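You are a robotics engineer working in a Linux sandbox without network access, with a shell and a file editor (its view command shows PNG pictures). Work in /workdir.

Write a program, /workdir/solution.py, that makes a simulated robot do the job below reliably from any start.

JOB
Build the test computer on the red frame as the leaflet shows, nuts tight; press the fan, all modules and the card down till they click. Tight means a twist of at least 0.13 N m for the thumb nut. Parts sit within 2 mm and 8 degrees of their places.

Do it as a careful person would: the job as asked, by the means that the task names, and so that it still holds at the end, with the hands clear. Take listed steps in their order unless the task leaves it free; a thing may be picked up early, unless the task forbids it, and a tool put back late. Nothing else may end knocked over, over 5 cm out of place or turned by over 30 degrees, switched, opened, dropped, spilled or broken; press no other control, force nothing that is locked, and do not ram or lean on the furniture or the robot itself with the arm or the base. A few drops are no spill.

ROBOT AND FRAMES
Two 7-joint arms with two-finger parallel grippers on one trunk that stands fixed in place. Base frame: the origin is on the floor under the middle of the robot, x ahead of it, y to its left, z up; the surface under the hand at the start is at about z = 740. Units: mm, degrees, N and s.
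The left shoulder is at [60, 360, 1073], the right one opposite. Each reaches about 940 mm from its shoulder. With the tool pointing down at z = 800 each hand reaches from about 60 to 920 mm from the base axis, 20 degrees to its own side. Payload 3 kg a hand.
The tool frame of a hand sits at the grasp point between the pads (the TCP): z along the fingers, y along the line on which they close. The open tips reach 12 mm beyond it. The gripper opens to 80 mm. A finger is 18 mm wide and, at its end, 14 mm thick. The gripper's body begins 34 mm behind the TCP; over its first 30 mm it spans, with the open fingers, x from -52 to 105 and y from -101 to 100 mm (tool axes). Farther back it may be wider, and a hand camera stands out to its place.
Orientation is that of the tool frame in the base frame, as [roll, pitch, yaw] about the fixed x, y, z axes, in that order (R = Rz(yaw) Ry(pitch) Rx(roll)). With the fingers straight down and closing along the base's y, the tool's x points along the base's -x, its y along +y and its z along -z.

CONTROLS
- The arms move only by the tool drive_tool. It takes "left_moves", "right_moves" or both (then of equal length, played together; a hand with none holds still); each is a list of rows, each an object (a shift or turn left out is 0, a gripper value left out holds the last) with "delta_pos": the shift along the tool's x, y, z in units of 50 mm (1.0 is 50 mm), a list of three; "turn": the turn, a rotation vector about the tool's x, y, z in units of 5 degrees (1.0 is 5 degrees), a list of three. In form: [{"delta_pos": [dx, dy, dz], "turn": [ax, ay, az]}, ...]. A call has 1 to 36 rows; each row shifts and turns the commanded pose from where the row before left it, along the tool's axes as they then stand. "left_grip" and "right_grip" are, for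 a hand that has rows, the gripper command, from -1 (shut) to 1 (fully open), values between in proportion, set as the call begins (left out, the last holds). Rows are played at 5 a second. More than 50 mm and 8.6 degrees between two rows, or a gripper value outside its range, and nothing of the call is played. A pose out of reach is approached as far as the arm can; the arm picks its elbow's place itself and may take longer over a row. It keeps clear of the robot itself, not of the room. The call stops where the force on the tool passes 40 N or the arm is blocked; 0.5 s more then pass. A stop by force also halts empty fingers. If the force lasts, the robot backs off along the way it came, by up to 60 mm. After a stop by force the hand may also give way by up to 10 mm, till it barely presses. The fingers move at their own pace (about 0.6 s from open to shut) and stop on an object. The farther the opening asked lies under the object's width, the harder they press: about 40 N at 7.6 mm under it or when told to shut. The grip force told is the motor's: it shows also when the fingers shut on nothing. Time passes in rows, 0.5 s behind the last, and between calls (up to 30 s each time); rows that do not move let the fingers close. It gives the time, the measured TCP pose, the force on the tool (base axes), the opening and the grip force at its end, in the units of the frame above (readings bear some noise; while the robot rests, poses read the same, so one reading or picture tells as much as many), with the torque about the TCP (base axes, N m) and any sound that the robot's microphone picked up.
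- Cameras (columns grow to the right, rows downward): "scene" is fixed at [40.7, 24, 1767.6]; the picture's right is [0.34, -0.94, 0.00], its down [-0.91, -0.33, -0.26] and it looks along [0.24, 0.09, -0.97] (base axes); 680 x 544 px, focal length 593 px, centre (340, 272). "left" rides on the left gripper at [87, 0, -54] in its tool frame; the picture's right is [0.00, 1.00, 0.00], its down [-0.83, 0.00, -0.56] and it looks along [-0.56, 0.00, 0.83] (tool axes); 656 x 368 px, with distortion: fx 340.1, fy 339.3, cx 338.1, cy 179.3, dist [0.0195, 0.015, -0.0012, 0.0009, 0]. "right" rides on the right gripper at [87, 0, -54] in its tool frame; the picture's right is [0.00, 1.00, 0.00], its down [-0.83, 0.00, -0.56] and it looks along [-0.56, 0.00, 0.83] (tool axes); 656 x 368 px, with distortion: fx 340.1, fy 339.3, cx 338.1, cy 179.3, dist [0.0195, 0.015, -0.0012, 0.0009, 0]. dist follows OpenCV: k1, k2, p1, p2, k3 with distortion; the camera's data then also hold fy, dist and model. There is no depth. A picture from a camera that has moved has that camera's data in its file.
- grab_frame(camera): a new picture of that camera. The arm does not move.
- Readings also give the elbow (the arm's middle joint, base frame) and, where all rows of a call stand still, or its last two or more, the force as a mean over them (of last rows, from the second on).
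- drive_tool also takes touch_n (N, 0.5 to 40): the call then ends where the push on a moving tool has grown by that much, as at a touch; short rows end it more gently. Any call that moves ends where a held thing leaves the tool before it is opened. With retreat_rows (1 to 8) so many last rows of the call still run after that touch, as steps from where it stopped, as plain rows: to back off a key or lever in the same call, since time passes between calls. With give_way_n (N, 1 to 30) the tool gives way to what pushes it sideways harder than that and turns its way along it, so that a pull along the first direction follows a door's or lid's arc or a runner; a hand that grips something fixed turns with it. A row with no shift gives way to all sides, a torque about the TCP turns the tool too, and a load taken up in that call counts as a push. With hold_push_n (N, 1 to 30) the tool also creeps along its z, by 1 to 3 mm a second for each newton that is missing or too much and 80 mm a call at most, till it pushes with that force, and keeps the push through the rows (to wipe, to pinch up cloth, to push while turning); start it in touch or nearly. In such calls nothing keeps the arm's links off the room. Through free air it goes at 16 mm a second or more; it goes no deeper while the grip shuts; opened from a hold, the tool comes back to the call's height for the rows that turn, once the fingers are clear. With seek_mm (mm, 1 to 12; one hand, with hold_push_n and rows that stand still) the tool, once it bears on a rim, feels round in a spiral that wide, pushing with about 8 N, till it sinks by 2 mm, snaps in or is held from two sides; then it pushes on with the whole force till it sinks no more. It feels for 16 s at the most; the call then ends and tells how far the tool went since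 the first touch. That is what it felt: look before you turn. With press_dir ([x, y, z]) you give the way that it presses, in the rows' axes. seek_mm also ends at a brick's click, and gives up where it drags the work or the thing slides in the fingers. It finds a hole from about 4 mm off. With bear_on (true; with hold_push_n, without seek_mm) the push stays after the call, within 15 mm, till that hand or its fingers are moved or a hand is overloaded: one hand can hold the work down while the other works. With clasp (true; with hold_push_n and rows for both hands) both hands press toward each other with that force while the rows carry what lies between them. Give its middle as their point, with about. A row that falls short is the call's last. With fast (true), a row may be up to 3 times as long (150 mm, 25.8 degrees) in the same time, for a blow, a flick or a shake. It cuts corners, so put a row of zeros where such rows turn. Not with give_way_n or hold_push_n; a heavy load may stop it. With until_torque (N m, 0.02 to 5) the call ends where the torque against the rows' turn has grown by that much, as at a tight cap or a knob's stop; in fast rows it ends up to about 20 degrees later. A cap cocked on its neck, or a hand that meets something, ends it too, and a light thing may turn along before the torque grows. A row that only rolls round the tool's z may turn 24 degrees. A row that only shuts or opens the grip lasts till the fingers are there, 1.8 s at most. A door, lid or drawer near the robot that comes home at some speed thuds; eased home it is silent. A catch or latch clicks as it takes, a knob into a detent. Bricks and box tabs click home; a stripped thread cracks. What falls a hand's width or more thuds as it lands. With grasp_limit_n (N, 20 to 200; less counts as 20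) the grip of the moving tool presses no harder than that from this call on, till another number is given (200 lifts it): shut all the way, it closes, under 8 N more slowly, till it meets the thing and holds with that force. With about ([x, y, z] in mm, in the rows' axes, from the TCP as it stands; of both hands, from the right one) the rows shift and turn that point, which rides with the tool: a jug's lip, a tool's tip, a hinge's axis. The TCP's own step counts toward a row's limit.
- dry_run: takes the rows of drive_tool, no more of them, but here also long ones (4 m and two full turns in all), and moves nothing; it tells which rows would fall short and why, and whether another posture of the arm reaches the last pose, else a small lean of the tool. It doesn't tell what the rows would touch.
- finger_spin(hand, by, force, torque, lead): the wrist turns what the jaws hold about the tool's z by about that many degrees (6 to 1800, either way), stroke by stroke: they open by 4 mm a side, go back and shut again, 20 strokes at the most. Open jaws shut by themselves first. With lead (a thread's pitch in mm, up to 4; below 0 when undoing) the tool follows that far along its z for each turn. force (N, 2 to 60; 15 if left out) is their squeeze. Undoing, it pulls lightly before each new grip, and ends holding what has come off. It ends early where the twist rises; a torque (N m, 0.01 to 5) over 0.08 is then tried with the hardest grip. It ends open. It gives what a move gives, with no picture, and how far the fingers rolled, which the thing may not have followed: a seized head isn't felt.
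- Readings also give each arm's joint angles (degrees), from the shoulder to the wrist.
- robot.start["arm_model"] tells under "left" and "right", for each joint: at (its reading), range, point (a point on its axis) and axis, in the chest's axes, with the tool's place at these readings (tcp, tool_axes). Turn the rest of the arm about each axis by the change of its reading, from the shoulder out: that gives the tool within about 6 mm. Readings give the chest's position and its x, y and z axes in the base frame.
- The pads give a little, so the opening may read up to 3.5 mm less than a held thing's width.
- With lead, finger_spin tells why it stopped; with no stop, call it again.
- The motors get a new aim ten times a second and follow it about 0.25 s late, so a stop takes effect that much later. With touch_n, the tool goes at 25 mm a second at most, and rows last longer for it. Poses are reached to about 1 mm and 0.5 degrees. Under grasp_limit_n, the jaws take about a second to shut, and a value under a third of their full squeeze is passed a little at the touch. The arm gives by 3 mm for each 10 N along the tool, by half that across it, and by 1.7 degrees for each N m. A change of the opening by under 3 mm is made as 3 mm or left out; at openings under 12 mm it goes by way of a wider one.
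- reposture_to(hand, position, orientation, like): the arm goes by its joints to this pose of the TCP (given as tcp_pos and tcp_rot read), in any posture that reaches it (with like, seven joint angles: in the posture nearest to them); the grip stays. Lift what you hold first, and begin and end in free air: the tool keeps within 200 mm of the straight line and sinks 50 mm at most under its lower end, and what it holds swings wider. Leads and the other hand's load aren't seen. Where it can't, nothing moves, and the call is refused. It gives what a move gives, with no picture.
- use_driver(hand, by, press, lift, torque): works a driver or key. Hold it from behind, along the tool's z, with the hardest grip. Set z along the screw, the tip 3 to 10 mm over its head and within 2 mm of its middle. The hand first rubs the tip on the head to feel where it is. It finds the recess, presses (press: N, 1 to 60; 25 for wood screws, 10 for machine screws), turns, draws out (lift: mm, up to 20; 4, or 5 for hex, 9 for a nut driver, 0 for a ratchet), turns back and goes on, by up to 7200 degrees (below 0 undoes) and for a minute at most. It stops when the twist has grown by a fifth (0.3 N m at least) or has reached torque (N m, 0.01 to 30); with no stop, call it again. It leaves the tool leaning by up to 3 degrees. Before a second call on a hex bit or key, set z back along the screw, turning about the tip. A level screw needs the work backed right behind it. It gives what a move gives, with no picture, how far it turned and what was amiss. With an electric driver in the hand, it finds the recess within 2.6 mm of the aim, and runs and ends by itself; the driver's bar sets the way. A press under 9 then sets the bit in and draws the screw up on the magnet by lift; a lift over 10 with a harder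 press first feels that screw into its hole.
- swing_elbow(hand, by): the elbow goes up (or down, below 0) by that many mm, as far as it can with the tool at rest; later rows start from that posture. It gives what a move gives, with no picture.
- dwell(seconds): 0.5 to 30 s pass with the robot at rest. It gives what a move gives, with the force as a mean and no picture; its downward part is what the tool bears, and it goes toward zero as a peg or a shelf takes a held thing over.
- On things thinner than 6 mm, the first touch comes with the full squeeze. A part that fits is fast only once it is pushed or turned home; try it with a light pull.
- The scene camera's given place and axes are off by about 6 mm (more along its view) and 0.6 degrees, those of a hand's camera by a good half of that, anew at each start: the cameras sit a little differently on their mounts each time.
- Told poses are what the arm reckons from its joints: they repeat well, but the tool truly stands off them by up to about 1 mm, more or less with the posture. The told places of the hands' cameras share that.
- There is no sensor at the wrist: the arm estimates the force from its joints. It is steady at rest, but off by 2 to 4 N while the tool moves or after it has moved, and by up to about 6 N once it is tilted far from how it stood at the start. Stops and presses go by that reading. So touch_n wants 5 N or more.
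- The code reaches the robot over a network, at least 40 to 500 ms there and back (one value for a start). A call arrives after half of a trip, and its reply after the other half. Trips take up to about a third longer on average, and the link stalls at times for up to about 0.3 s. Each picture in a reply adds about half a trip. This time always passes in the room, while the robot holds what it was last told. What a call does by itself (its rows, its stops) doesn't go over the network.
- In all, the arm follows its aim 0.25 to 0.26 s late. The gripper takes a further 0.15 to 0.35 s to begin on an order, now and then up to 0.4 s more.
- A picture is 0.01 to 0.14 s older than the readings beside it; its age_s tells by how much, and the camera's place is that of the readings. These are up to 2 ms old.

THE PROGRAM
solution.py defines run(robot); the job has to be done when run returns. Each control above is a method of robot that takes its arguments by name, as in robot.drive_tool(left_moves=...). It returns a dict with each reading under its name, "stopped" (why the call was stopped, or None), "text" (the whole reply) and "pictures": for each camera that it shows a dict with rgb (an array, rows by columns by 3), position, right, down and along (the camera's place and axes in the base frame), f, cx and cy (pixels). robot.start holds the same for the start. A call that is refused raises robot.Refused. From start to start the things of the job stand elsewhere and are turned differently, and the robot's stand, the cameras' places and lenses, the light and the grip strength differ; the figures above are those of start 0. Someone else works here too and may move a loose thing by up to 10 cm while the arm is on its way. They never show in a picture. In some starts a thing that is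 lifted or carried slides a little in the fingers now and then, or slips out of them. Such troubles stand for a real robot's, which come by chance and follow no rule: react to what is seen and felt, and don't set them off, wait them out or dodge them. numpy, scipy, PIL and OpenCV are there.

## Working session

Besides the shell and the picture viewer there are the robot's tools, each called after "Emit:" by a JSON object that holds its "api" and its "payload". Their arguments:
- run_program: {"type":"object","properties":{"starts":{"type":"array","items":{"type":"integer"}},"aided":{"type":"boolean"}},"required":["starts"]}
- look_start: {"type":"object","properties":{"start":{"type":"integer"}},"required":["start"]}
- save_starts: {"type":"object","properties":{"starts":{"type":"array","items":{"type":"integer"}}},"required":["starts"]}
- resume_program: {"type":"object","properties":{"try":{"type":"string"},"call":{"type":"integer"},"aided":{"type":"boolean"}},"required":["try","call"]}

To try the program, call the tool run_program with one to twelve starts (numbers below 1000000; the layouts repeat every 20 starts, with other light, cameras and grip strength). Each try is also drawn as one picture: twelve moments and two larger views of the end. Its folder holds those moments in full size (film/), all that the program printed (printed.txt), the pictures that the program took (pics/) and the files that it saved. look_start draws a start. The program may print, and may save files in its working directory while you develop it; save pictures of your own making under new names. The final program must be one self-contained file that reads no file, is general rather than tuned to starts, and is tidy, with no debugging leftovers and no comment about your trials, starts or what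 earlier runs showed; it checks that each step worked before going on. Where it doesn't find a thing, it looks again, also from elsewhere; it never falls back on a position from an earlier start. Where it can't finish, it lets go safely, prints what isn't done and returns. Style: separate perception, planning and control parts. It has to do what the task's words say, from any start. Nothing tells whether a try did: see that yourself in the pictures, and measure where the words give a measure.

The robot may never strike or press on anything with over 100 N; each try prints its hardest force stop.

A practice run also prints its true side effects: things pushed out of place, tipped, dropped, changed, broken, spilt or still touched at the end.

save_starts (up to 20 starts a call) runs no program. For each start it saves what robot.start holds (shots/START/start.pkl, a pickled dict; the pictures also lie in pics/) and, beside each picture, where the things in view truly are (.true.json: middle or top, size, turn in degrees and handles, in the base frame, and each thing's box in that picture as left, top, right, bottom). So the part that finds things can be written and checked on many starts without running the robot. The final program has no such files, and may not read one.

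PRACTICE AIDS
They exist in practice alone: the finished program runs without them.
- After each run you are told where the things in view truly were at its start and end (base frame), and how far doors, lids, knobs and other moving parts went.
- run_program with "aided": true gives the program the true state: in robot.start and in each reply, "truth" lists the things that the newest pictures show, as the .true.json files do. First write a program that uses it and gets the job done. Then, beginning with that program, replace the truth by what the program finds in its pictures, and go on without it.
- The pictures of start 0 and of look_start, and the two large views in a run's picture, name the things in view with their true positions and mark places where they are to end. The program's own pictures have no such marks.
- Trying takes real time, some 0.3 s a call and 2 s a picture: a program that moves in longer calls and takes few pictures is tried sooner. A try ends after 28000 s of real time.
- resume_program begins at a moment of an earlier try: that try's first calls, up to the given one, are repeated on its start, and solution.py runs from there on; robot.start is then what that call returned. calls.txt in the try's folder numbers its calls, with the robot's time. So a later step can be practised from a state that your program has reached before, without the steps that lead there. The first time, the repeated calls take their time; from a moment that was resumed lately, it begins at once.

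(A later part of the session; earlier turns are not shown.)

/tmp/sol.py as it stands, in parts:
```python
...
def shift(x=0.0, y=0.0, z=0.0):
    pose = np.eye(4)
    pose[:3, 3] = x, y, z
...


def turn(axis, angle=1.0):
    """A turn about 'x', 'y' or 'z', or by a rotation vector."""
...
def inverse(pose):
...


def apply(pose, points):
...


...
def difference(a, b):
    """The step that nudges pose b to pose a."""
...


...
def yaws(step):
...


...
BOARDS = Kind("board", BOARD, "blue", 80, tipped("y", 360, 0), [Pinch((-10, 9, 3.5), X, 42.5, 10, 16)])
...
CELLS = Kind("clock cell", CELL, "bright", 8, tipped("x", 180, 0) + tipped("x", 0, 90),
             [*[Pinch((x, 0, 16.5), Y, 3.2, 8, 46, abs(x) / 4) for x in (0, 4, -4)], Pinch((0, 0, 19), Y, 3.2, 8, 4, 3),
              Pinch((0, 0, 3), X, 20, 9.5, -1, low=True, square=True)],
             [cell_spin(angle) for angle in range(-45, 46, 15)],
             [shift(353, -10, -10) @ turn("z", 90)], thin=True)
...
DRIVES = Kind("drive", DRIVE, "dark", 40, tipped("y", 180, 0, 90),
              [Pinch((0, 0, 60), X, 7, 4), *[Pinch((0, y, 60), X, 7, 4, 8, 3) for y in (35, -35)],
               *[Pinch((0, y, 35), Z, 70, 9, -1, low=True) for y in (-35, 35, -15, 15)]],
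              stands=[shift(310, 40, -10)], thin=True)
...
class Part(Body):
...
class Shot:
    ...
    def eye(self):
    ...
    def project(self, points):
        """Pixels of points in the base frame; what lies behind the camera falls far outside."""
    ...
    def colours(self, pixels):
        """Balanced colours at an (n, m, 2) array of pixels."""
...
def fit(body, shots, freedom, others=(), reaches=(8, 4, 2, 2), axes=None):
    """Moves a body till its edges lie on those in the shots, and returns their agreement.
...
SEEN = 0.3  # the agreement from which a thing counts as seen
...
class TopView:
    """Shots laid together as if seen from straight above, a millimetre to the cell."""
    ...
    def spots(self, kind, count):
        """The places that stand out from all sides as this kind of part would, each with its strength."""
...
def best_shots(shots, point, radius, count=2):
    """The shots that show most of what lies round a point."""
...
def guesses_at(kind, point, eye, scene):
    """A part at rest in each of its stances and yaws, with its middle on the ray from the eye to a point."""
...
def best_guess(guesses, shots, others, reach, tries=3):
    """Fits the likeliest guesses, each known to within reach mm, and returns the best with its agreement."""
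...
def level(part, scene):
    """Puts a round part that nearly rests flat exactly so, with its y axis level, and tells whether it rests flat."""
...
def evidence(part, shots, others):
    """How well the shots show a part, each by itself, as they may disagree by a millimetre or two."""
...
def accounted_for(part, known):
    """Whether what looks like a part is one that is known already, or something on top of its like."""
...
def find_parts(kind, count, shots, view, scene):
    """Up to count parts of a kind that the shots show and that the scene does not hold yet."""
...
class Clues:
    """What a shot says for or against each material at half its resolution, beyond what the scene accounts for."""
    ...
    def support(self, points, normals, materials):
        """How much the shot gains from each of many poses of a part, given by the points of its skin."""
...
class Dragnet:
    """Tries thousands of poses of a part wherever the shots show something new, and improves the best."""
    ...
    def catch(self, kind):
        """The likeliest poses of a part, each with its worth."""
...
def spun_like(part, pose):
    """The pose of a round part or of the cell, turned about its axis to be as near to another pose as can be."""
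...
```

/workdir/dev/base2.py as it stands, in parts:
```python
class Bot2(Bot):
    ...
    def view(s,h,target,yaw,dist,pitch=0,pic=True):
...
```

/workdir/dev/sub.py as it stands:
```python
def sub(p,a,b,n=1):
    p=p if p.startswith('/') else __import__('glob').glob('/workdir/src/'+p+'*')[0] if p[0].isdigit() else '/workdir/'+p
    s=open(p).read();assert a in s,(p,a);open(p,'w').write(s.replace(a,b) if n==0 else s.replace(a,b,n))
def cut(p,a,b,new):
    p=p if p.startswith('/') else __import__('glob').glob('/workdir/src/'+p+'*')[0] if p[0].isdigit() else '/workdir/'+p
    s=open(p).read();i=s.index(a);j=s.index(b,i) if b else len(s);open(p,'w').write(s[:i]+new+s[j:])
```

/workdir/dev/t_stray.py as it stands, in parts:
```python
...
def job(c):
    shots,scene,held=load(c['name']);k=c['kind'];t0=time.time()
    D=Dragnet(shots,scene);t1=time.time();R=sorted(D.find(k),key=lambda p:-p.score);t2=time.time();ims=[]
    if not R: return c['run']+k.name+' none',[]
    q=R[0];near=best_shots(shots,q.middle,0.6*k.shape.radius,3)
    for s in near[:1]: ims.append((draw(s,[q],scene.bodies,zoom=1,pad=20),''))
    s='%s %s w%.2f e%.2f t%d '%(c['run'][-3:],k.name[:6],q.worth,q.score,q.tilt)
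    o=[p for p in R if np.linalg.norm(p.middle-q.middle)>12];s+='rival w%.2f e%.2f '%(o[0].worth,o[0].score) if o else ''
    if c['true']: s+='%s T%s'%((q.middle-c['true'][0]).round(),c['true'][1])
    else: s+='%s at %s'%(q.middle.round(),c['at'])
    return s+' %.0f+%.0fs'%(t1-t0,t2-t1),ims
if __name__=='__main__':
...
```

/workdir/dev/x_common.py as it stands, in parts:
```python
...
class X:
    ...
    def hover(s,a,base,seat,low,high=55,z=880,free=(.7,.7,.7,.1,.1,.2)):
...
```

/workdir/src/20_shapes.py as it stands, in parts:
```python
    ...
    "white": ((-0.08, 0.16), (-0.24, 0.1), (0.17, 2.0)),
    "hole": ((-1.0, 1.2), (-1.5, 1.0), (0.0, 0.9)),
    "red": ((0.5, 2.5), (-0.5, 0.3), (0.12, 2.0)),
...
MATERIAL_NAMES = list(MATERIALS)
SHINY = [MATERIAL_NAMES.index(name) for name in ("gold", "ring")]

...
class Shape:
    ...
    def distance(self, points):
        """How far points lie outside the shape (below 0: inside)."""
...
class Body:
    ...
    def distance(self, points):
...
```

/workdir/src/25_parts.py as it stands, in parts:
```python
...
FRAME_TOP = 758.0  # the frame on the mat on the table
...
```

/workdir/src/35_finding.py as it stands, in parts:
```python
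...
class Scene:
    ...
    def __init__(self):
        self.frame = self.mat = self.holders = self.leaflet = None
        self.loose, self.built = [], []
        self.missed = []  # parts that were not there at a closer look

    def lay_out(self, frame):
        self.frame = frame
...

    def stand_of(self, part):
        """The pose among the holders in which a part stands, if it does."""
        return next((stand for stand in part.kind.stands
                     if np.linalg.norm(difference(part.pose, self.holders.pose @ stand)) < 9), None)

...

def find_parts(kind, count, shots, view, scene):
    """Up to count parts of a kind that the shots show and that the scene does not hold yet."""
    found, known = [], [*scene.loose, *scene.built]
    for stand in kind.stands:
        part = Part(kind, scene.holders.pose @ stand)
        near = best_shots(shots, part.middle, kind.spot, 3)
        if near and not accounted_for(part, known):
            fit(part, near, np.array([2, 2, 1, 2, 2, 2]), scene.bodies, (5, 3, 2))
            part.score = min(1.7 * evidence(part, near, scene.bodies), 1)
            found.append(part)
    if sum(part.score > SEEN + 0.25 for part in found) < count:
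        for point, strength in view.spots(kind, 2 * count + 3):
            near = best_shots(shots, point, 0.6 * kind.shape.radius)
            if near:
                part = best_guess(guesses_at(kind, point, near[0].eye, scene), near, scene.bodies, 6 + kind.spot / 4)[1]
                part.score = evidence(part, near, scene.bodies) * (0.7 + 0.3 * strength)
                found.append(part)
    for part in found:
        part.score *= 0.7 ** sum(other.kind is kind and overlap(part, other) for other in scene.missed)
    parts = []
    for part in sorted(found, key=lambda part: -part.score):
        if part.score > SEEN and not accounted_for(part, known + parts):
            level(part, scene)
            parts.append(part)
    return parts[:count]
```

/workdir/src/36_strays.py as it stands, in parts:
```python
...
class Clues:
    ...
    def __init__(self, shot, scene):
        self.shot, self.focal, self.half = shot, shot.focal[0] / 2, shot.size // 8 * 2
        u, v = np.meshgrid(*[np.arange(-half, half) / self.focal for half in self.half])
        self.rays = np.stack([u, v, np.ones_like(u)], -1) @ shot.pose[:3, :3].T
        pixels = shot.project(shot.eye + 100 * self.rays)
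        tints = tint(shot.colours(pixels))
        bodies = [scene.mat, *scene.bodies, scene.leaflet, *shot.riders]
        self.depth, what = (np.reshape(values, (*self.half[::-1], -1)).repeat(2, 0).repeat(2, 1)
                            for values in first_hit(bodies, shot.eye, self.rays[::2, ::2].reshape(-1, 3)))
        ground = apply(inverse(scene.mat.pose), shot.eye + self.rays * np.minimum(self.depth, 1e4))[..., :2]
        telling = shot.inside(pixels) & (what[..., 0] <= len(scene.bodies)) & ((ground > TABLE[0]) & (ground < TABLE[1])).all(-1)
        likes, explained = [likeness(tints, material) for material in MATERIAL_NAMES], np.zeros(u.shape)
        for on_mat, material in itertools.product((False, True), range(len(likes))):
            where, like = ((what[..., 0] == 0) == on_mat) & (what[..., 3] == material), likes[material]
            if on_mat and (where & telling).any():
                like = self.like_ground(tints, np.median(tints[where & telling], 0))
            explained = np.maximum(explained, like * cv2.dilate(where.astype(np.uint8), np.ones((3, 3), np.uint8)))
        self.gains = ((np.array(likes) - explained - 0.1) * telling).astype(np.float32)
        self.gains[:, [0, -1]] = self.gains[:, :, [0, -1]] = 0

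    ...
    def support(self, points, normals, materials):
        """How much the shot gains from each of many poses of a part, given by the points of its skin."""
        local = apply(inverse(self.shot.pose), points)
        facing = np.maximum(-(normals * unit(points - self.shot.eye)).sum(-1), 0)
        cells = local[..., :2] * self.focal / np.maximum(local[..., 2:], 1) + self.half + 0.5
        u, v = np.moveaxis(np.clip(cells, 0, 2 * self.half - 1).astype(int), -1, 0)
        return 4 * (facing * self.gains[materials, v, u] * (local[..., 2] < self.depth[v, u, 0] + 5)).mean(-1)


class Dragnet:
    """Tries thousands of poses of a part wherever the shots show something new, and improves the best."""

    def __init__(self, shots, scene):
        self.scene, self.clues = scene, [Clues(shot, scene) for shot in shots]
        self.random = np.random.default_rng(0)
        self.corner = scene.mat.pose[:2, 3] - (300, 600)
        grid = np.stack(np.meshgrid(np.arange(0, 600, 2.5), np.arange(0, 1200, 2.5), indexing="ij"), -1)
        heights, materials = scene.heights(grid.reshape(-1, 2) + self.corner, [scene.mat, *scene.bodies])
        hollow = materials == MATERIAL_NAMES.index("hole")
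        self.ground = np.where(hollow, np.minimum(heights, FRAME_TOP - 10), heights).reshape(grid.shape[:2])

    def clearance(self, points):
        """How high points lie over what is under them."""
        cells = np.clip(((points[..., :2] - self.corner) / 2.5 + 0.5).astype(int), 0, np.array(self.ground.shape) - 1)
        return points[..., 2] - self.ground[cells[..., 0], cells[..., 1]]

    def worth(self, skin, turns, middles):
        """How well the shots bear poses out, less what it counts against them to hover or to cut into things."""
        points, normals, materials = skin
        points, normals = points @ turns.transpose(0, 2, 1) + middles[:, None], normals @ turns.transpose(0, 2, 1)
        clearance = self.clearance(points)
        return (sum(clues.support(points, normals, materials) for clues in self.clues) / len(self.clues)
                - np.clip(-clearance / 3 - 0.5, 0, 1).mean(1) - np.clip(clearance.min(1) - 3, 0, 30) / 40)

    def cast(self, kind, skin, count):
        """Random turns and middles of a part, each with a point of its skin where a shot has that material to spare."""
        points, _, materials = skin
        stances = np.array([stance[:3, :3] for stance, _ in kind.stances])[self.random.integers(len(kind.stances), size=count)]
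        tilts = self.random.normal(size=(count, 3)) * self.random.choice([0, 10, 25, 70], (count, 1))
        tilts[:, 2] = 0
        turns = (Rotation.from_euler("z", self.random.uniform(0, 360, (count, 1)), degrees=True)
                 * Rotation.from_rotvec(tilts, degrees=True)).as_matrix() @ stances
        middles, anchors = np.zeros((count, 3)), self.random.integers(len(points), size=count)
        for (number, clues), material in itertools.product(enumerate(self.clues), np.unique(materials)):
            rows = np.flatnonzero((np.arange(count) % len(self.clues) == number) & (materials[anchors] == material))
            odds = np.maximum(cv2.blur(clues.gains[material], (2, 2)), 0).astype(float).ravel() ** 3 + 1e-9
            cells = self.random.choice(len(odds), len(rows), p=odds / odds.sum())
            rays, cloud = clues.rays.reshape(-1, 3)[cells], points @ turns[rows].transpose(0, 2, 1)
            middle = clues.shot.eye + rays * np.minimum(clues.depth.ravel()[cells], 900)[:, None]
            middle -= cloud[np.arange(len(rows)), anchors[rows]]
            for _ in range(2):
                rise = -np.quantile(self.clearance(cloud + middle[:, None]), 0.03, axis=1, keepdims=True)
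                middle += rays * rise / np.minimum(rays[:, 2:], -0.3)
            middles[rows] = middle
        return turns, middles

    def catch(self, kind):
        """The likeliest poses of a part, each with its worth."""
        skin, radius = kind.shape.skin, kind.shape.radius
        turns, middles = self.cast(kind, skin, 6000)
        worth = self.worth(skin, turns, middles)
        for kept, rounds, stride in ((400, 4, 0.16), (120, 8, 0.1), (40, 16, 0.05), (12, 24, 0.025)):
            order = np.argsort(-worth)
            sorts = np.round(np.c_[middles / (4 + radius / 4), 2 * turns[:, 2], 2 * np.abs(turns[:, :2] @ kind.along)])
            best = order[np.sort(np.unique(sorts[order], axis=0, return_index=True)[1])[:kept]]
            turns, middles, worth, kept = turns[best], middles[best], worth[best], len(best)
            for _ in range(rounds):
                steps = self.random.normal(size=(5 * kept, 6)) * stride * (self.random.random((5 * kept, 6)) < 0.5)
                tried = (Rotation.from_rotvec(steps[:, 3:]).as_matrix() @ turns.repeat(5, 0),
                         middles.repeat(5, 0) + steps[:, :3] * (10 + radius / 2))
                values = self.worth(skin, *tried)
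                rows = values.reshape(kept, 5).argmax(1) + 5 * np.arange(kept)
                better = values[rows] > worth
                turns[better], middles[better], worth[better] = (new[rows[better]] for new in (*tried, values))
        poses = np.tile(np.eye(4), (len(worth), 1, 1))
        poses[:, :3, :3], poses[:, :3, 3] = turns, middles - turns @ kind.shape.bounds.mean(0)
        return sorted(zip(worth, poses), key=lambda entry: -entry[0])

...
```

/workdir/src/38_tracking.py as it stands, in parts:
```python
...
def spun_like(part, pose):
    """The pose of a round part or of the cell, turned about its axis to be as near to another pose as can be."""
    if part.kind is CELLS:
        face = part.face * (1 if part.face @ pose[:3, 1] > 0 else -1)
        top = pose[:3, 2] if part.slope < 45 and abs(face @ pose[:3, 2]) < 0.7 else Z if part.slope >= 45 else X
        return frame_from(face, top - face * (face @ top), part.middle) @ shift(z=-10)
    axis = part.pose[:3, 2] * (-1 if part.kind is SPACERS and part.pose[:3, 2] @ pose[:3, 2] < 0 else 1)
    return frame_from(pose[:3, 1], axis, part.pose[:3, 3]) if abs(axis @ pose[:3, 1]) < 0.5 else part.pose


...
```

```bash
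cd /workdir && cat > dev/e.py <<'E'
from sub import *
sub('20','''    "hole": (''','''    "lit": ((-0.08, 0.16), (-0.24, 0.1), (0.62, 2.0)),  # white that faces up
    "hole": (''')
sub('20','''SHINY = [''','''WHITE, LIT, HOLE = (MATERIAL_NAMES.index(name) for name in ("white", "lit", "hole"))
SHINY = [''')
sub('36','''        ground = apply(inverse(scene.mat.pose), shot.eye + self.rays * np.minimum(self.depth, 1e4))[..., :2]
''','''        self.points = shot.eye + self.rays * np.minimum(self.depth, 1e4)
        ground = apply(inverse(scene.mat.pose), self.points)[..., :2]
''')
sub('36','''        return 4 * (facing * self.gains[materials, v, u]''','''        materials = np.where((materials == WHITE) & (normals[..., 2] > 0.7), LIT, materials)
        return 4 * (facing * self.gains[materials, v, u]''')
cut('36','''class Dragnet:''','''    def catch(''','''class Dragnet:
    """Tries thousands of poses of a fallen part wherever the shots show something new, and improves the best."""

    def __init__(self, shots, scene):
        self.scene, self.kind, self.clues = scene, scene.stray.kind, [Clues(shot, scene) for shot in shots]
        self.random = np.random.default_rng(0)
        self.corner = scene.mat.pose[:2, 3] - (300, 600)
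        grid = np.stack(np.meshgrid(np.arange(0, 600, 2.5), np.arange(0, 1200, 2.5), indexing="ij"), -1)
        heights, materials = (values.reshape(grid.shape[:2]) for values in
                              scene.heights(grid.reshape(-1, 2) + self.corner, [scene.mat, *scene.bodies]))
        self.floor = cv2.erode(np.where(materials == HOLE, np.minimum(heights, FRAME_TOP - 10), heights), np.ones((2, 2)))
        self.ground = cv2.dilate(heights, np.ones((3, 3)))

    def over(self, heights, points):
        """How high points lie over a map of heights."""
        cells = np.clip(((points[..., :2] - self.corner) / 2.5 + 0.5).astype(int), 0, np.array(heights.shape) - 1)
        return points[..., 2] - heights[cells[..., 0], cells[..., 1]]

    def worth(self, turns, middles):
        """How well the shots bear poses out, less what it counts against them to cut into things or to hover."""
        points, normals, materials = self.kind.shape.skin
        points, normals = points @ turns.transpose(0, 2, 1) + middles[:, None], normals @ turns.transpose(0, 2, 1)
        return (sum(clues.support(points, normals, materials) for clues in self.clues) / len(self.clues)
                - np.clip(-self.over(self.floor, points) / 3 - 0.3, 0, 1).mean(1)
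                - np.clip(self.over(self.ground, points).min(1) - 2, 0, 30) / 30)

    def cast(self, count):
        """Random turns and middles, each with a point of the part's skin where a shot has that material to spare."""
        points, _, materials = self.kind.shape.skin
        stances = self.random.choice([stance[:3, :3] for stance, _ in self.kind.stances], count)
        tilts = self.random.normal(size=(count, 3)) * (1, 1, 0) * self.random.choice([0, 10, 25, 70], (count, 1))
        turns = (Rotation.from_euler("z", self.random.uniform(0, 360, (count, 1)), degrees=True)
                 * Rotation.from_rotvec(tilts, degrees=True)).as_matrix() @ stances
        middles, anchors = np.zeros((count, 3)), self.random.integers(len(points), size=count)
        for (number, clues), material in itertools.product(enumerate(self.clues), np.unique(materials)):
            rows = np.flatnonzero((np.arange(count) % len(self.clues) == number) & (materials[anchors] == material))
            odds = (np.maximum(cv2.blur(clues.gains[material], (2, 2)), 0.01) ** 3 * self.scene.nearness(clues.points)).ravel()
            cells = self.random.choice(len(odds), len(rows), p=odds / odds.sum())
            rays, cloud = clues.rays.reshape(-1, 3)[cells], points @ turns[rows].transpose(0, 2, 1)
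            middle = clues.points.reshape(-1, 3)[cells] - cloud[np.arange(len(rows)), anchors[rows]]
            for _ in range(2):
                rise = -np.quantile(self.over(self.floor, cloud + middle[:, None]), 0.03, axis=1, keepdims=True)
                middle += rays * rise / np.minimum(rays[:, 2:], -0.3)
            middles[rows] = middle
        return turns, middles

''')
cut('36','''    def catch(''','','''    def catch(self):
        """The likeliest poses, each unlike the others."""
        (turns, middles), shape = self.cast(6000), self.kind.shape
        worth = self.worth(turns, middles)
        for kept, rounds, stride in ((400, 4, 0.16), (120, 8, 0.1), (40, 16, 0.05), (10, 24, 0.025)):
            order = np.argsort(-worth * self.scene.nearness(middles) ** 0.2)
            sorts = np.c_[middles / (4 + shape.radius / 4), 2 * turns[:, 2], 2 * np.abs(turns[:, :2] @ self.kind.along)]
            best = order[np.sort(np.unique(np.round(sorts[order]), axis=0, return_index=True)[1])[:kept]]
            turns, middles, worth, kept = turns[best], middles[best], worth[best], len(best)
            for _ in range(rounds):
                steps = self.random.normal(size=(5 * kept, 6)) * stride * (self.random.random((5 * kept, 6)) < 0.5)
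                tried = (Rotation.from_rotvec(steps[:, 3:]).as_matrix() @ turns.repeat(5, 0),
                         middles.repeat(5, 0) + steps[:, :3] * (10 + shape.radius / 2))
                values = self.worth(*tried)
                rows = values.reshape(kept, 5).argmax(1) + 5 * np.arange(kept)
                better = values[rows] > worth
                turns[better], middles[better], worth[better] = (new[rows[better]] for new in (*tried, values))
        poses = np.tile(np.eye(4), (len(worth), 1, 1))
        poses[:, :3, :3], poses[:, :3, 3] = turns, middles - turns @ shape.bounds.mean(0)
        return poses[worth > 0]

    def find(self):
        """Parts at the likeliest poses, fitted to the edges in the shots and scored by them."""
        found, others = [], self.scene.bodies
        for pose in self.catch():
            part = Part(self.kind, pose)
            near = best_shots([clues.shot for clues in self.clues], part.middle, 0.6 * part.shape.radius, 3)
            if near and not (self.kind is BOARDS and part.tilt > 60):
                fit(part, near, np.array([4, 4, 4, 8, 8, 8]), others, (12, 6, 4, 3, 2))
                part.score = evidence(part, near, others)
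                found.append(part)
        return found


def named_as_before(part, before, shots):
    """Of the poses in which a part looks the same, that which is nearest to the one it had; print tells the drive's top."""
    if part.kind.round or part.kind is CELLS:
        return spun_like(part, before)
    pose = part.pose
    if part.kind is DRIVES:
        bands = [apply(pose, [(0, y, z) for y in range(-34, 35) for z in range(low, low + 6)]) for low in (53, 11)]
        top, bottom = (sum(shot.colours(shot.project(band)[None]).mean() for shot in shots) for band in bands)
        if part.tilt > 135 or part.tilt > 45 and bottom > top:
            pose = pose @ shift(z=70) @ turn("y", 180)
    return min((pose @ twin for twin in yaws(part.kind.stances[0][1])),
               key=lambda pose: np.linalg.norm(difference(pose, before)[3:]))
''')
sub('35','''        self.missed = []  # parts that were not there at a closer look
''','''        self.missed = []  # parts that were not there at a closer look
        self.stray = None  # the part that went missing last, as it was last known
''')
sub('35','''    def stand_of(self, part):''','''    def nearness(self, points):
        """From 1 where the stray part was last known to be to nearly 0 far from there."""
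        return 1 / (1 + (np.linalg.norm((points - self.stray.middle)[..., :2], axis=-1) / 90) ** 3)

    def stand_of(self, part):''')
cut('35','''def find_parts(''','','''def find_parts(kind, count, shots, view, scene):
    """Up to count parts of a kind that the shots show and that the scene does not hold yet."""
    found, known = [], [*scene.loose, *scene.built]
    strayed = scene.stray is not None and scene.stray.kind is kind
    for stand in kind.stands:
        part = Part(kind, scene.holders.pose @ stand)
        near = best_shots(shots, part.middle, kind.spot, 3)
        if near and not accounted_for(part, known):
            fit(part, near, np.array([2, 2, 1, 2, 2, 2]), scene.bodies, (5, 3, 2))
            part.score = min((1.15 if strayed else 1.7) * evidence(part, near, scene.bodies), 1)
            found.append(part)
    if strayed or sum(part.score > SEEN + 0.25 for part in found) < count:
        for point, strength in view.spots(kind, 2 * count + 3):
            near = best_shots(shots, point, 0.6 * kind.shape.radius)
            if near:
                part = best_guess(guesses_at(kind, point, near[0].eye, scene), near, scene.bodies, 6 + kind.spot / 4)[1]
                part.score = evidence(part, near, scene.bodies) * (0.7 + 0.3 * strength)
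                found.append(part)
    if strayed and not kind.round:
        found += Dragnet(shots, scene).find()
    for part in found:
        part.score *= 0.7 ** sum(other.kind is kind and other.distance(part.cloud).mean() < 1.5 for other in scene.missed)
        part.score *= 0.8 + 0.2 * scene.nearness(part.middle) if strayed else 1
    parts = []
    for part in sorted(found, key=lambda part: -part.score):
        if part.score > (SEEN / 2 if strayed and kind.thin else SEEN) and not accounted_for(part, known + parts):
            level(part, scene)
            if strayed and not kind.round:
                part.shots = best_shots(shots, part.middle, 0.6 * kind.shape.radius)
                part.pose = named_as_before(part, scene.stray.pose, part.shots)
            parts.append(part)
    return parts[:count]
''')
sub('36','if part.kind.round or part.kind is CELLS:','if part.kind is CELLS:')
cut('dev/t_stray.py','''    D=Dragnet''','''    if not R''','''    scene.stray=Part(k,shift(*c['at'])@turn('z',-90));scene.loose=[p for p in scene.loose if p.kind is not k or np.linalg.norm((p.middle-(c['true'][0] if c['true'] else c['at']))[:2])>20];t1=time.time()
    R=find_parts(k,2,shots,TopView(shots,scene),scene);t2=time.time();ims=[]
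''')
sub('dev/t_stray.py',''' w%.2f e%.2f t%d '%(c['run'][-3:],k.name[:6],q.worth,q.score,q.tilt)''',''' e%.2f t%d '%(c['run'][-3:],k.name[:6],q.score,q.tilt)''')
sub('dev/t_stray.py',''''rival w%.2f e%.2f '%(o[0].worth,o[0].score)''',''''rival %.2f '%o[0].score''')
sub('dev/t_stray.py',"+' %.0f+%.0fs'%(t1-t0,t2-t1)","+' %.0fs'%(t2-t1)")
E
dev/py dev/e.py; timeout 560 dev/py dev/t_stray.py 035 'clock|heat|memo|drive|power|board' 2>&1 | tail -50
```

```text
141 clock  e0.28 t0 [-19. 272.   0.] T56 5s
141 heat s e0.70 t9 [ 1. -0. -1.] T10 9s
141 memory e0.92 t0 rival 0.29 [ 1.  0. -0.] T0 4s
141 memory e0.79 t63 rival 0.38 [ 1.  1. -0.] T64 11s
141 drive e0.40 t3 rival 0.30 [ -4. -41.  -8.] T0 10s
141 power  e0.25 t3 rival 0.17 [ 423. -286.  769.] at [ 423. -289.  887.] 11s
148 board e0.78 t6 rival 0.51 [-0. -0.  0.] T7 24s
148 clock  e0.64 t0 rival 0.24 [-1. -0. -1.] T6 5s
148 heat s e0.76 t5 [-0. -0.  0.] T5 9s
148 memory e0.67 t86 [-0.  1. -2.] T90 19s
148 memory e0.77 t81 [ 0. -0.  2.] T90 8s
148 drive e0.40 t139 rival 0.30 [  1.  -2. -12.] T0 12s
148 power  e0.75 t89 rival 0.28 [ 364. -223.  753.] at [ 331. -223.  917.] 13s
154 board e0.78 t171 [  2.  -4. -29.] T9 25s
154 clock  e0.56 t0 rival 0.38 [-1. -0.  0.] T6 5s
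154 heat s e0.77 t0 [-1. -0. -1.] T0 10s
154 memory e0.71 t107 rival 0.36 [ 2.  0. -0.] T118 16s
154 drive e0.65 t94 rival 0.53 [0. 3. 2.] T90 13s
154 power  e0.70 t0 rival 0.27 [ 323. -138.  769.] at [ 322. -139.  858.] 11s
```

```bash
cd /workdir; wc -l src/*; cat dev/mk; cat src/80_job.py
```

```text
     9 src/00_head.py
    98 src/10_geometry.py
   181 src/20_shapes.py
    65 src/25_parts.py
   147 src/26_kinds.py
    32 src/27_hand.py
   260 src/30_vision.py
   255 src/35_finding.py
   137 src/36_strays.py
   157 src/38_tracking.py
    99 src/50_kinematics.py
   129 src/55_planning.py
   318 src/56_grasping.py
   221 src/60_arm.py
    77 src/65_survey.py
   132 src/70_handling.py
   185 src/75_fitting.py
   115 src/80_job.py
  2617 total
#!/bin/bash
# mk [SCREW=0] [LAST=4] [SKIP=5,6] [RESUME=runs/x/stateNN.pk] [DUMP=0] [EXTRA=file]: builds solution.py with the dev hooks
cd /workdir; SCREW=1;LAST=99;SKIP=;RESUME=;DUMP=1;EXTRA=
for a in "$@"; do eval "$a"; done
[ -n "$RESUME" ] && RESUME=$(realpath $RESUME)
echo "SCREW=$SCREW;LAST=$LAST;SKIP=[$SKIP];RESUME='$RESUME';DUMP=$DUMP" > /tmp/flags.py
dev/build.sh solution.py /tmp/flags.py dev/hooks.py $EXTRA; python3 -m pyflakes solution.py 2>/dev/null | grep -i undefined; python3 -c "import ast;ast.parse(open('solution.py').read())"
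# ----------------------------------------------------------------------------
# The job
# ----------------------------------------------------------------------------

class Builder:
    def __init__(self, robot):
        readings = dict(robot.start)
        self.arms = [Arm(robot, side, readings) for side in ("right", "left")]
        self.scene = Scene()
        navigator = Navigator(self.scene, self.arms)
        self.pilot, self.planner = Pilot(navigator), Planner(navigator)
        self.surveyor, self.handler = Surveyor(self.pilot), Handler(self.pilot, self.planner)
        self.fitter = Fitter(self.handler, self.surveyor)

    def build(self):
        steps = list(STEPS)
        try:
            self.surveyor.survey()
            while steps:
                self.do(steps[0])
                steps.pop(0)
        except Trouble as trouble:
            print(f"Stopped: {trouble}. Not put in: {', '.join(step.kind.name for step in steps)}.")
        self.finish()

    def do(self, step):
        """Goes on with a step, whatever happens on the way, till its part is in or the tries are used up."""
        self.planner.failed, cause = [], None
        for attempt in range(14):
            try:
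                self.recover(cause)
                cause = None
                if self.advance(step, attempt):
                    return
            except Trouble as trouble:
                cause = trouble
        raise cause or Trouble(f"the {step.kind.name} could not be brought to its seat")

    def advance(self, step, attempt):
        """Takes the next actions toward a step, and tells whether they finished it."""
        if self.fitter.placed is None:
            arm = next((arm for arm in self.arms if arm.held), None) or self.fetch(step, attempt)
            if arm is None:
                return False
            if not self.fitter.put(arm, step):
                if not self.handler.examine(arm):
                    self.handler.put_back(arm)
                    self.surveyor.find_computer()
                return False
        self.fitter.secure(step)
        return True

    def fetch(self, step, attempt):
        """Takes a part for a step, and returns the arm that holds it ready, or None if it had to be set down first."""
        part, plan = self.choose(step, attempt)
        if step.kind is BOARDS and plan.rest is None:
            self.fitter.preview(plan.arm, plan.grip, step)
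        if not self.handler.take(part, plan):
            return None
        if plan.rest is not None:
            self.handler.set_down(plan.arm, plan.rest)
            return None
        if plan.meeting is not None:
            self.handler.hand_over(plan.arm, plan.meeting, plan.second)
            return plan.second.arm
        return plan.arm

    def choose(self, step, attempt):
        """The part to use for a step, and the plan for it."""
        part, plan = self.best_option(step)
        if plan is None or part.score < SURE:
            self.surveyor.search(step.kind, 30 * (attempt % 4))
            part, plan = self.best_option(step)
        if plan is None:
            raise Trouble(f"no {step.kind.name} is in sight and within reach")
        return part, plan

    def best_option(self, step):
        seat, best = self.scene.seat(step)[:3, 3], (np.inf, None, None)
        parts = [part for part in self.scene.loose if part.kind is step.kind]
        for part in sorted(parts, key=lambda part: np.linalg.norm(part.middle - seat) + 500 * (part.tilt > 20)):
            plan = self.planner.plan(part, step)
            best = min(best, (plan.cost + 20 * (part.score < SURE), part, plan), key=lambda entry: entry[0])
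            if best[0] < 4:
                break
        return best[1:]

    def recover(self, trouble):
        """Looks again at what a trouble has put in doubt."""
        for arm in self.arms:
            if trouble and arm.held:
                self.handler.watch(arm)
        if isinstance(trouble, Astray):
            self.surveyor.find_computer()
        if isinstance(trouble, Lost):
            for point in trouble.points:
                self.surveyor.look_round(point)
                if len(self.scene.loose) + len(self.scene.built) == len(STEPS):
                    break

    def finish(self):
        """Puts back what is still held, and takes the hands away."""
        for arm in self.arms:
            try:
                if self.fitter.placed is not None and arm is self.fitter.arm:
                    self.fitter.release(arm)
                elif arm.held:
                    self.handler.put_back(arm)
                self.pilot.park(arm)
            except Trouble as trouble:
                print(f"The {arm.side} hand is not clear: {trouble}.")


def run(robot):
    Builder(robot).build()
```

```bash
cd /workdir; cat src/65_survey.py src/70_handling.py
```

```text
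# ----------------------------------------------------------------------------
# Control, second part: looking round
# ----------------------------------------------------------------------------

class Surveyor:
    def __init__(self, pilot):
        self.pilot, self.navigator = pilot, pilot.navigator
        self.scene, self.arms = self.navigator.scene, self.navigator.arms

    def views(self, arm, *views):
        """Shots of targets, each given with a distance and perhaps a pitch and a yaw, as far as the arm can take them."""
        shots = []
        for view in views:
            tool = self.navigator.viewpoint(arm, *view)
            if tool is not None:
                self.pilot.go(arm, tool, None if arm.held or arm.gap > WIDEST - 1 else WIDEST)
                shots.append(arm.look())
                if arm.held:
                    shots[-1].riders.append(Body(arm.held.shape, shots[-1].tool @ arm.held.pose))
        return shots

    def nearest_arm(self, point):
        return min(self.arms, key=lambda arm: np.linalg.norm(point - arm.kinematics.shoulder)
                   + 120 * arm.parked + 200 * bool(arm.held))

    def seek_frame(self, targets):
        """The frame and a shot of it from high up."""
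        for target in targets:
            for shot in self.views(self.nearest_arm(target), (target, 460)):
                frame = find_frame(shot)
                if frame is not None:
                    return frame, shot
        raise Trouble("the red frame was not found")

    def mat_views(self, side, yaw=0):
        """Views that cover the left (-1) or the right (1) half of the mat and the table round it."""
        return [(apply(self.scene.mat.pose, (28 + side * x, y, -10)), 330, 34, yaw)
                for x, y in ((0, -30 - 80 * side), (270, -115), (270, 45))]

    def survey(self):
        """Finds the frame, calibrates both hand cameras on it, and finds the parts."""
        frame, high = self.seek_frame(np.array([(x, y, 740.0) for x in (520, 400, 640) for y in (30, -150, 250)]))
        self.scene.lay_out(frame)
        shots = []
        for arm in sorted(self.arms, key=lambda arm: arm.parked):
            own = [high] if high.lens is arm.lens else []
            own += self.views(arm, (apply(frame.pose, (28, 0, 0)), 240, 10, 80 * arm.inward), *self.mat_views(arm.inward))
            balance_colours(arm.lens, own, self.scene.mat)
            if min(calibrate(arm.lens, own, frame)) < SEEN:
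                raise Trouble(f"the {arm.side} camera could not be calibrated")
            shots += own
        self.scene.lay_out(frame)
        self.take_stock(shots)

    def take_stock(self, shots, wanted=None):
        if shots:
            take_stock(shots, self.scene, [arm.held for arm in self.arms if arm.held], wanted)

    def look_round(self, point):
        """Takes stock of what lies round a point, as seen from two sides."""
        point = np.r_[point[:2], FRAME_TOP]
        arm = self.nearest_arm(point)
        self.take_stock(self.views(arm, (point, 280), (point, 260, 20, 80 * arm.inward)))

    def search(self, kind, yaw):
        """Looks over the whole table till a part of this kind is found."""
        for arm in sorted(self.arms, key=lambda arm: arm.parked):
            self.take_stock(self.views(arm, *self.mat_views(arm.inward, arm.inward * yaw)), kind)
            known = [part for part in (*self.scene.loose, *self.scene.built) if part.kind is kind and part.score > SURE]
            if len(known) == KIT[kind]:
                return

    def find_computer(self):
        """Finds the frame again when it is not where it was."""
        before = self.scene.frame.pose
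        frame, _ = self.seek_frame([apply(before, (28 + x, 0, 0)) for x in (0, -80, 80)])
        self.scene.move_computer(frame.pose @ inverse(before), None)
# ----------------------------------------------------------------------------
# Control, third part: taking a part, setting it down and handing it over
# ----------------------------------------------------------------------------

class Handler:
    def __init__(self, pilot, planner):
        self.pilot, self.planner, self.scene = pilot, planner, planner.scene

    def take(self, part, plan):
        """Picks a part up, unless a near look shows that the plan no longer suits it; tells whether it did."""
        arm, grip, expected = plan.arm, plan.grip, part.pose
        cost = self.planner.taking(arm, part, grip)[0]
        try:
            self.pilot.go(arm, backed(part.pose @ grip.pose, HOVER), plan.opening)
            self.confirm(part, arm.look(), True)
            if (np.linalg.norm(difference(part.pose, expected)) > 10
                    or self.planner.taking(arm, part, grip)[0] > cost + 2):
                return False
            arm.move(backed(part.pose @ grip.pose, 14), touch_n=10)
            self.confirm(part, arm.look(), False)
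            self.close_on(arm, part, grip)
        except Trouble:
            self.planner.failed.append((arm, expected @ grip.pose))
            raise
        self.scene.loose.remove(part)
        arm.move(raised(arm.pose, 22), stride=5, touch_n=25)
        return True

    def confirm(self, part, shot, anew):
        before = Part(part.kind, part.pose)
        if not relocate(part, shot, self.scene, anew):
            self.scene.loose.remove(part)
            self.scene.missed.append(before)
            raise Lost(f"the {part.kind.name} is not where it was seen", before.middle)
        part.score = max(part.score, SURE + 0.01)

    @staticmethod
    def close_on(arm, part, grip):
        """Comes the last bit, feeling for anything in the way, and shuts the fingers on a part."""
        goal, opening = part.pose @ grip.pose, arm.gap
        if np.linalg.norm(difference(backed(goal, 14), arm.pose)) > 1.5:
            arm.move(backed(goal, 12), touch_n=10)
        if arm.glide(goal, stride=3, touch_n=8):
            arm.settle(goal, 0.5)
            if grip.pinch.low and grip.lift:
                arm.glide(raised(goal, -grip.lift), stride=1, touch_n=6)
        elif np.linalg.norm(difference(goal, arm.pose)[:3]) < 2.5:
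            arm.glide(backed(arm.pose, 0.7))
        else:
            arm.move(backed(arm.pose, 25))
            raise Lost(f"something is in the way to the {part.kind.name}", part.middle)
        part.shots = []
        arm.set_gap(0)
        if not grip.pinch.feels_right(arm.gap):
            arm.set_gap(opening)
            arm.move(backed(arm.pose, 25))
            raise Lost(f"the fingers missed the {part.kind.name}", part.middle)
        arm.held, arm.pinch = Part(part.kind, pinched(inverse(arm.pose) @ part.pose, grip.pinch)), grip.pinch
        arm.home, arm.idle = part.pose, arm.reading("force")
        arm.firm, arm.examined, arm.clicked = True, False, False

    @staticmethod
    def watch(arm):
        """A shot that shows the held part, whose pose in the hand is corrected by it."""
        shot, before = arm.look(), arm.held.cloud
        view = shot.seen_from(shot.tool)
        seen = refit_held(arm.held, view)
        if arm.gap < SHUT and not (seen and arm.pinch.feels_right(0)):
            arm.lose()
        arm.firm &= seen or arm.pinch.feels_right(arm.gap)
        if edge_on(arm.held) and arm.held.kind is not CELLS:
            arm.firm &= np.abs(arm.held.cloud - before).max() < 2 and (arm.examined or ends_show(arm.held, view))
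        shot.riders.append(Body(arm.held.shape, shot.tool @ arm.held.pose))
        return shot

    def examine(self, arm):
        """The other hand's camera looks at a part that is held edge on; tells whether that has cleared up a doubt."""
        if not edge_on(arm.held):
            return False
        other = next(other for other in self.planner.arms if other is not arm)
        before, firm = arm.held.cloud, arm.firm
        self.pilot.go(arm, placed(DOWN, (430, -50 * arm.inward, CARRYING_HEIGHT + 100)))
        self.pilot.travel(other, aimed(other, apply(arm.pose, arm.held.middle), 260, -34, 90 * other.inward))
        shot = other.look()
        shot.riders += hand_bodies(arm.pose, arm.gap)
        view = shot.seen_from(arm.pose)
        seek_held(arm.held, view, 0)
        seen = seen_in(view, arm.held, []) > SEEN - 0.05
        self.watch(arm)
        arm.firm, arm.examined = seen, np.abs(arm.held.cloud - before).max() < 2
        return seen and not (firm and arm.examined)

    def set_down(self, arm, rest):
        """Lets the held part go where it touches the mat in this pose."""
        self.pilot.go(arm, raised(rest @ arm.grip.pose, 25))
        self.watch(arm)
        arm.idle = arm.reading("force")
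        arm.glide(raised(rest @ arm.grip.pose, -2), stride=4, touch_n=6)
        arm.relieve()
        part = Part(arm.held.kind, arm.pose @ arm.held.pose)
        arm.let_go(arm.grip.openings[1])
        part.pose = settled(part, self.scene)
        self.scene.loose.append(part)
        arm.move(raised(arm.pose, 25), stride=10)

    def put_back(self, arm):
        """Sets the held part down where it came from, or else wherever it can be as it is held."""
        rest = self.planner.way_back(arm)
        if rest is None:
            raise Trouble(f"there is no place to set the {arm.held.kind.name} down")
        self.planner.failed.append((arm, arm.home @ arm.grip.pose))
        self.set_down(arm, rest)

    def hand_over(self, giver, meeting, second):
        """The other hand takes the held part in the air."""
        taker, grip = second.arm, second.grip
        self.pilot.go(giver, meeting @ giver.grip.pose)
        self.watch(giver)
        part, shots = Part(giver.held.kind, giver.pose @ giver.held.pose), []
        self.pilot.travel(taker, backed(part.pose @ grip.pose, 2 * HOVER), second.opening)
        for back, leeway in ((HOVER, 4), (14, 1.5)):
            taker.move(backed(part.pose @ grip.pose, back), touch_n=12)
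            shots.append(taker.look())
            if fit(part, shots, np.full(6, leeway), hand_bodies(giver.pose, giver.gap), (12, 5, 3, 2)) < SEEN - 0.1:
                taker.move(backed(taker.pose, 2 * HOVER - back))
                raise Trouble(f"the {part.kind.name} is not seen in the other hand")
        self.close_on(taker, part, grip)
        taker.home = self.scene.free_stand(part.kind)
        giver.let_go(giver.grip.openings[1])
        giver.move(backed(giver.pose, 20), stride=8)
        giver.move(backed(giver.pose, 2 * HOVER - 20))
        self.pilot.park(giver)
```

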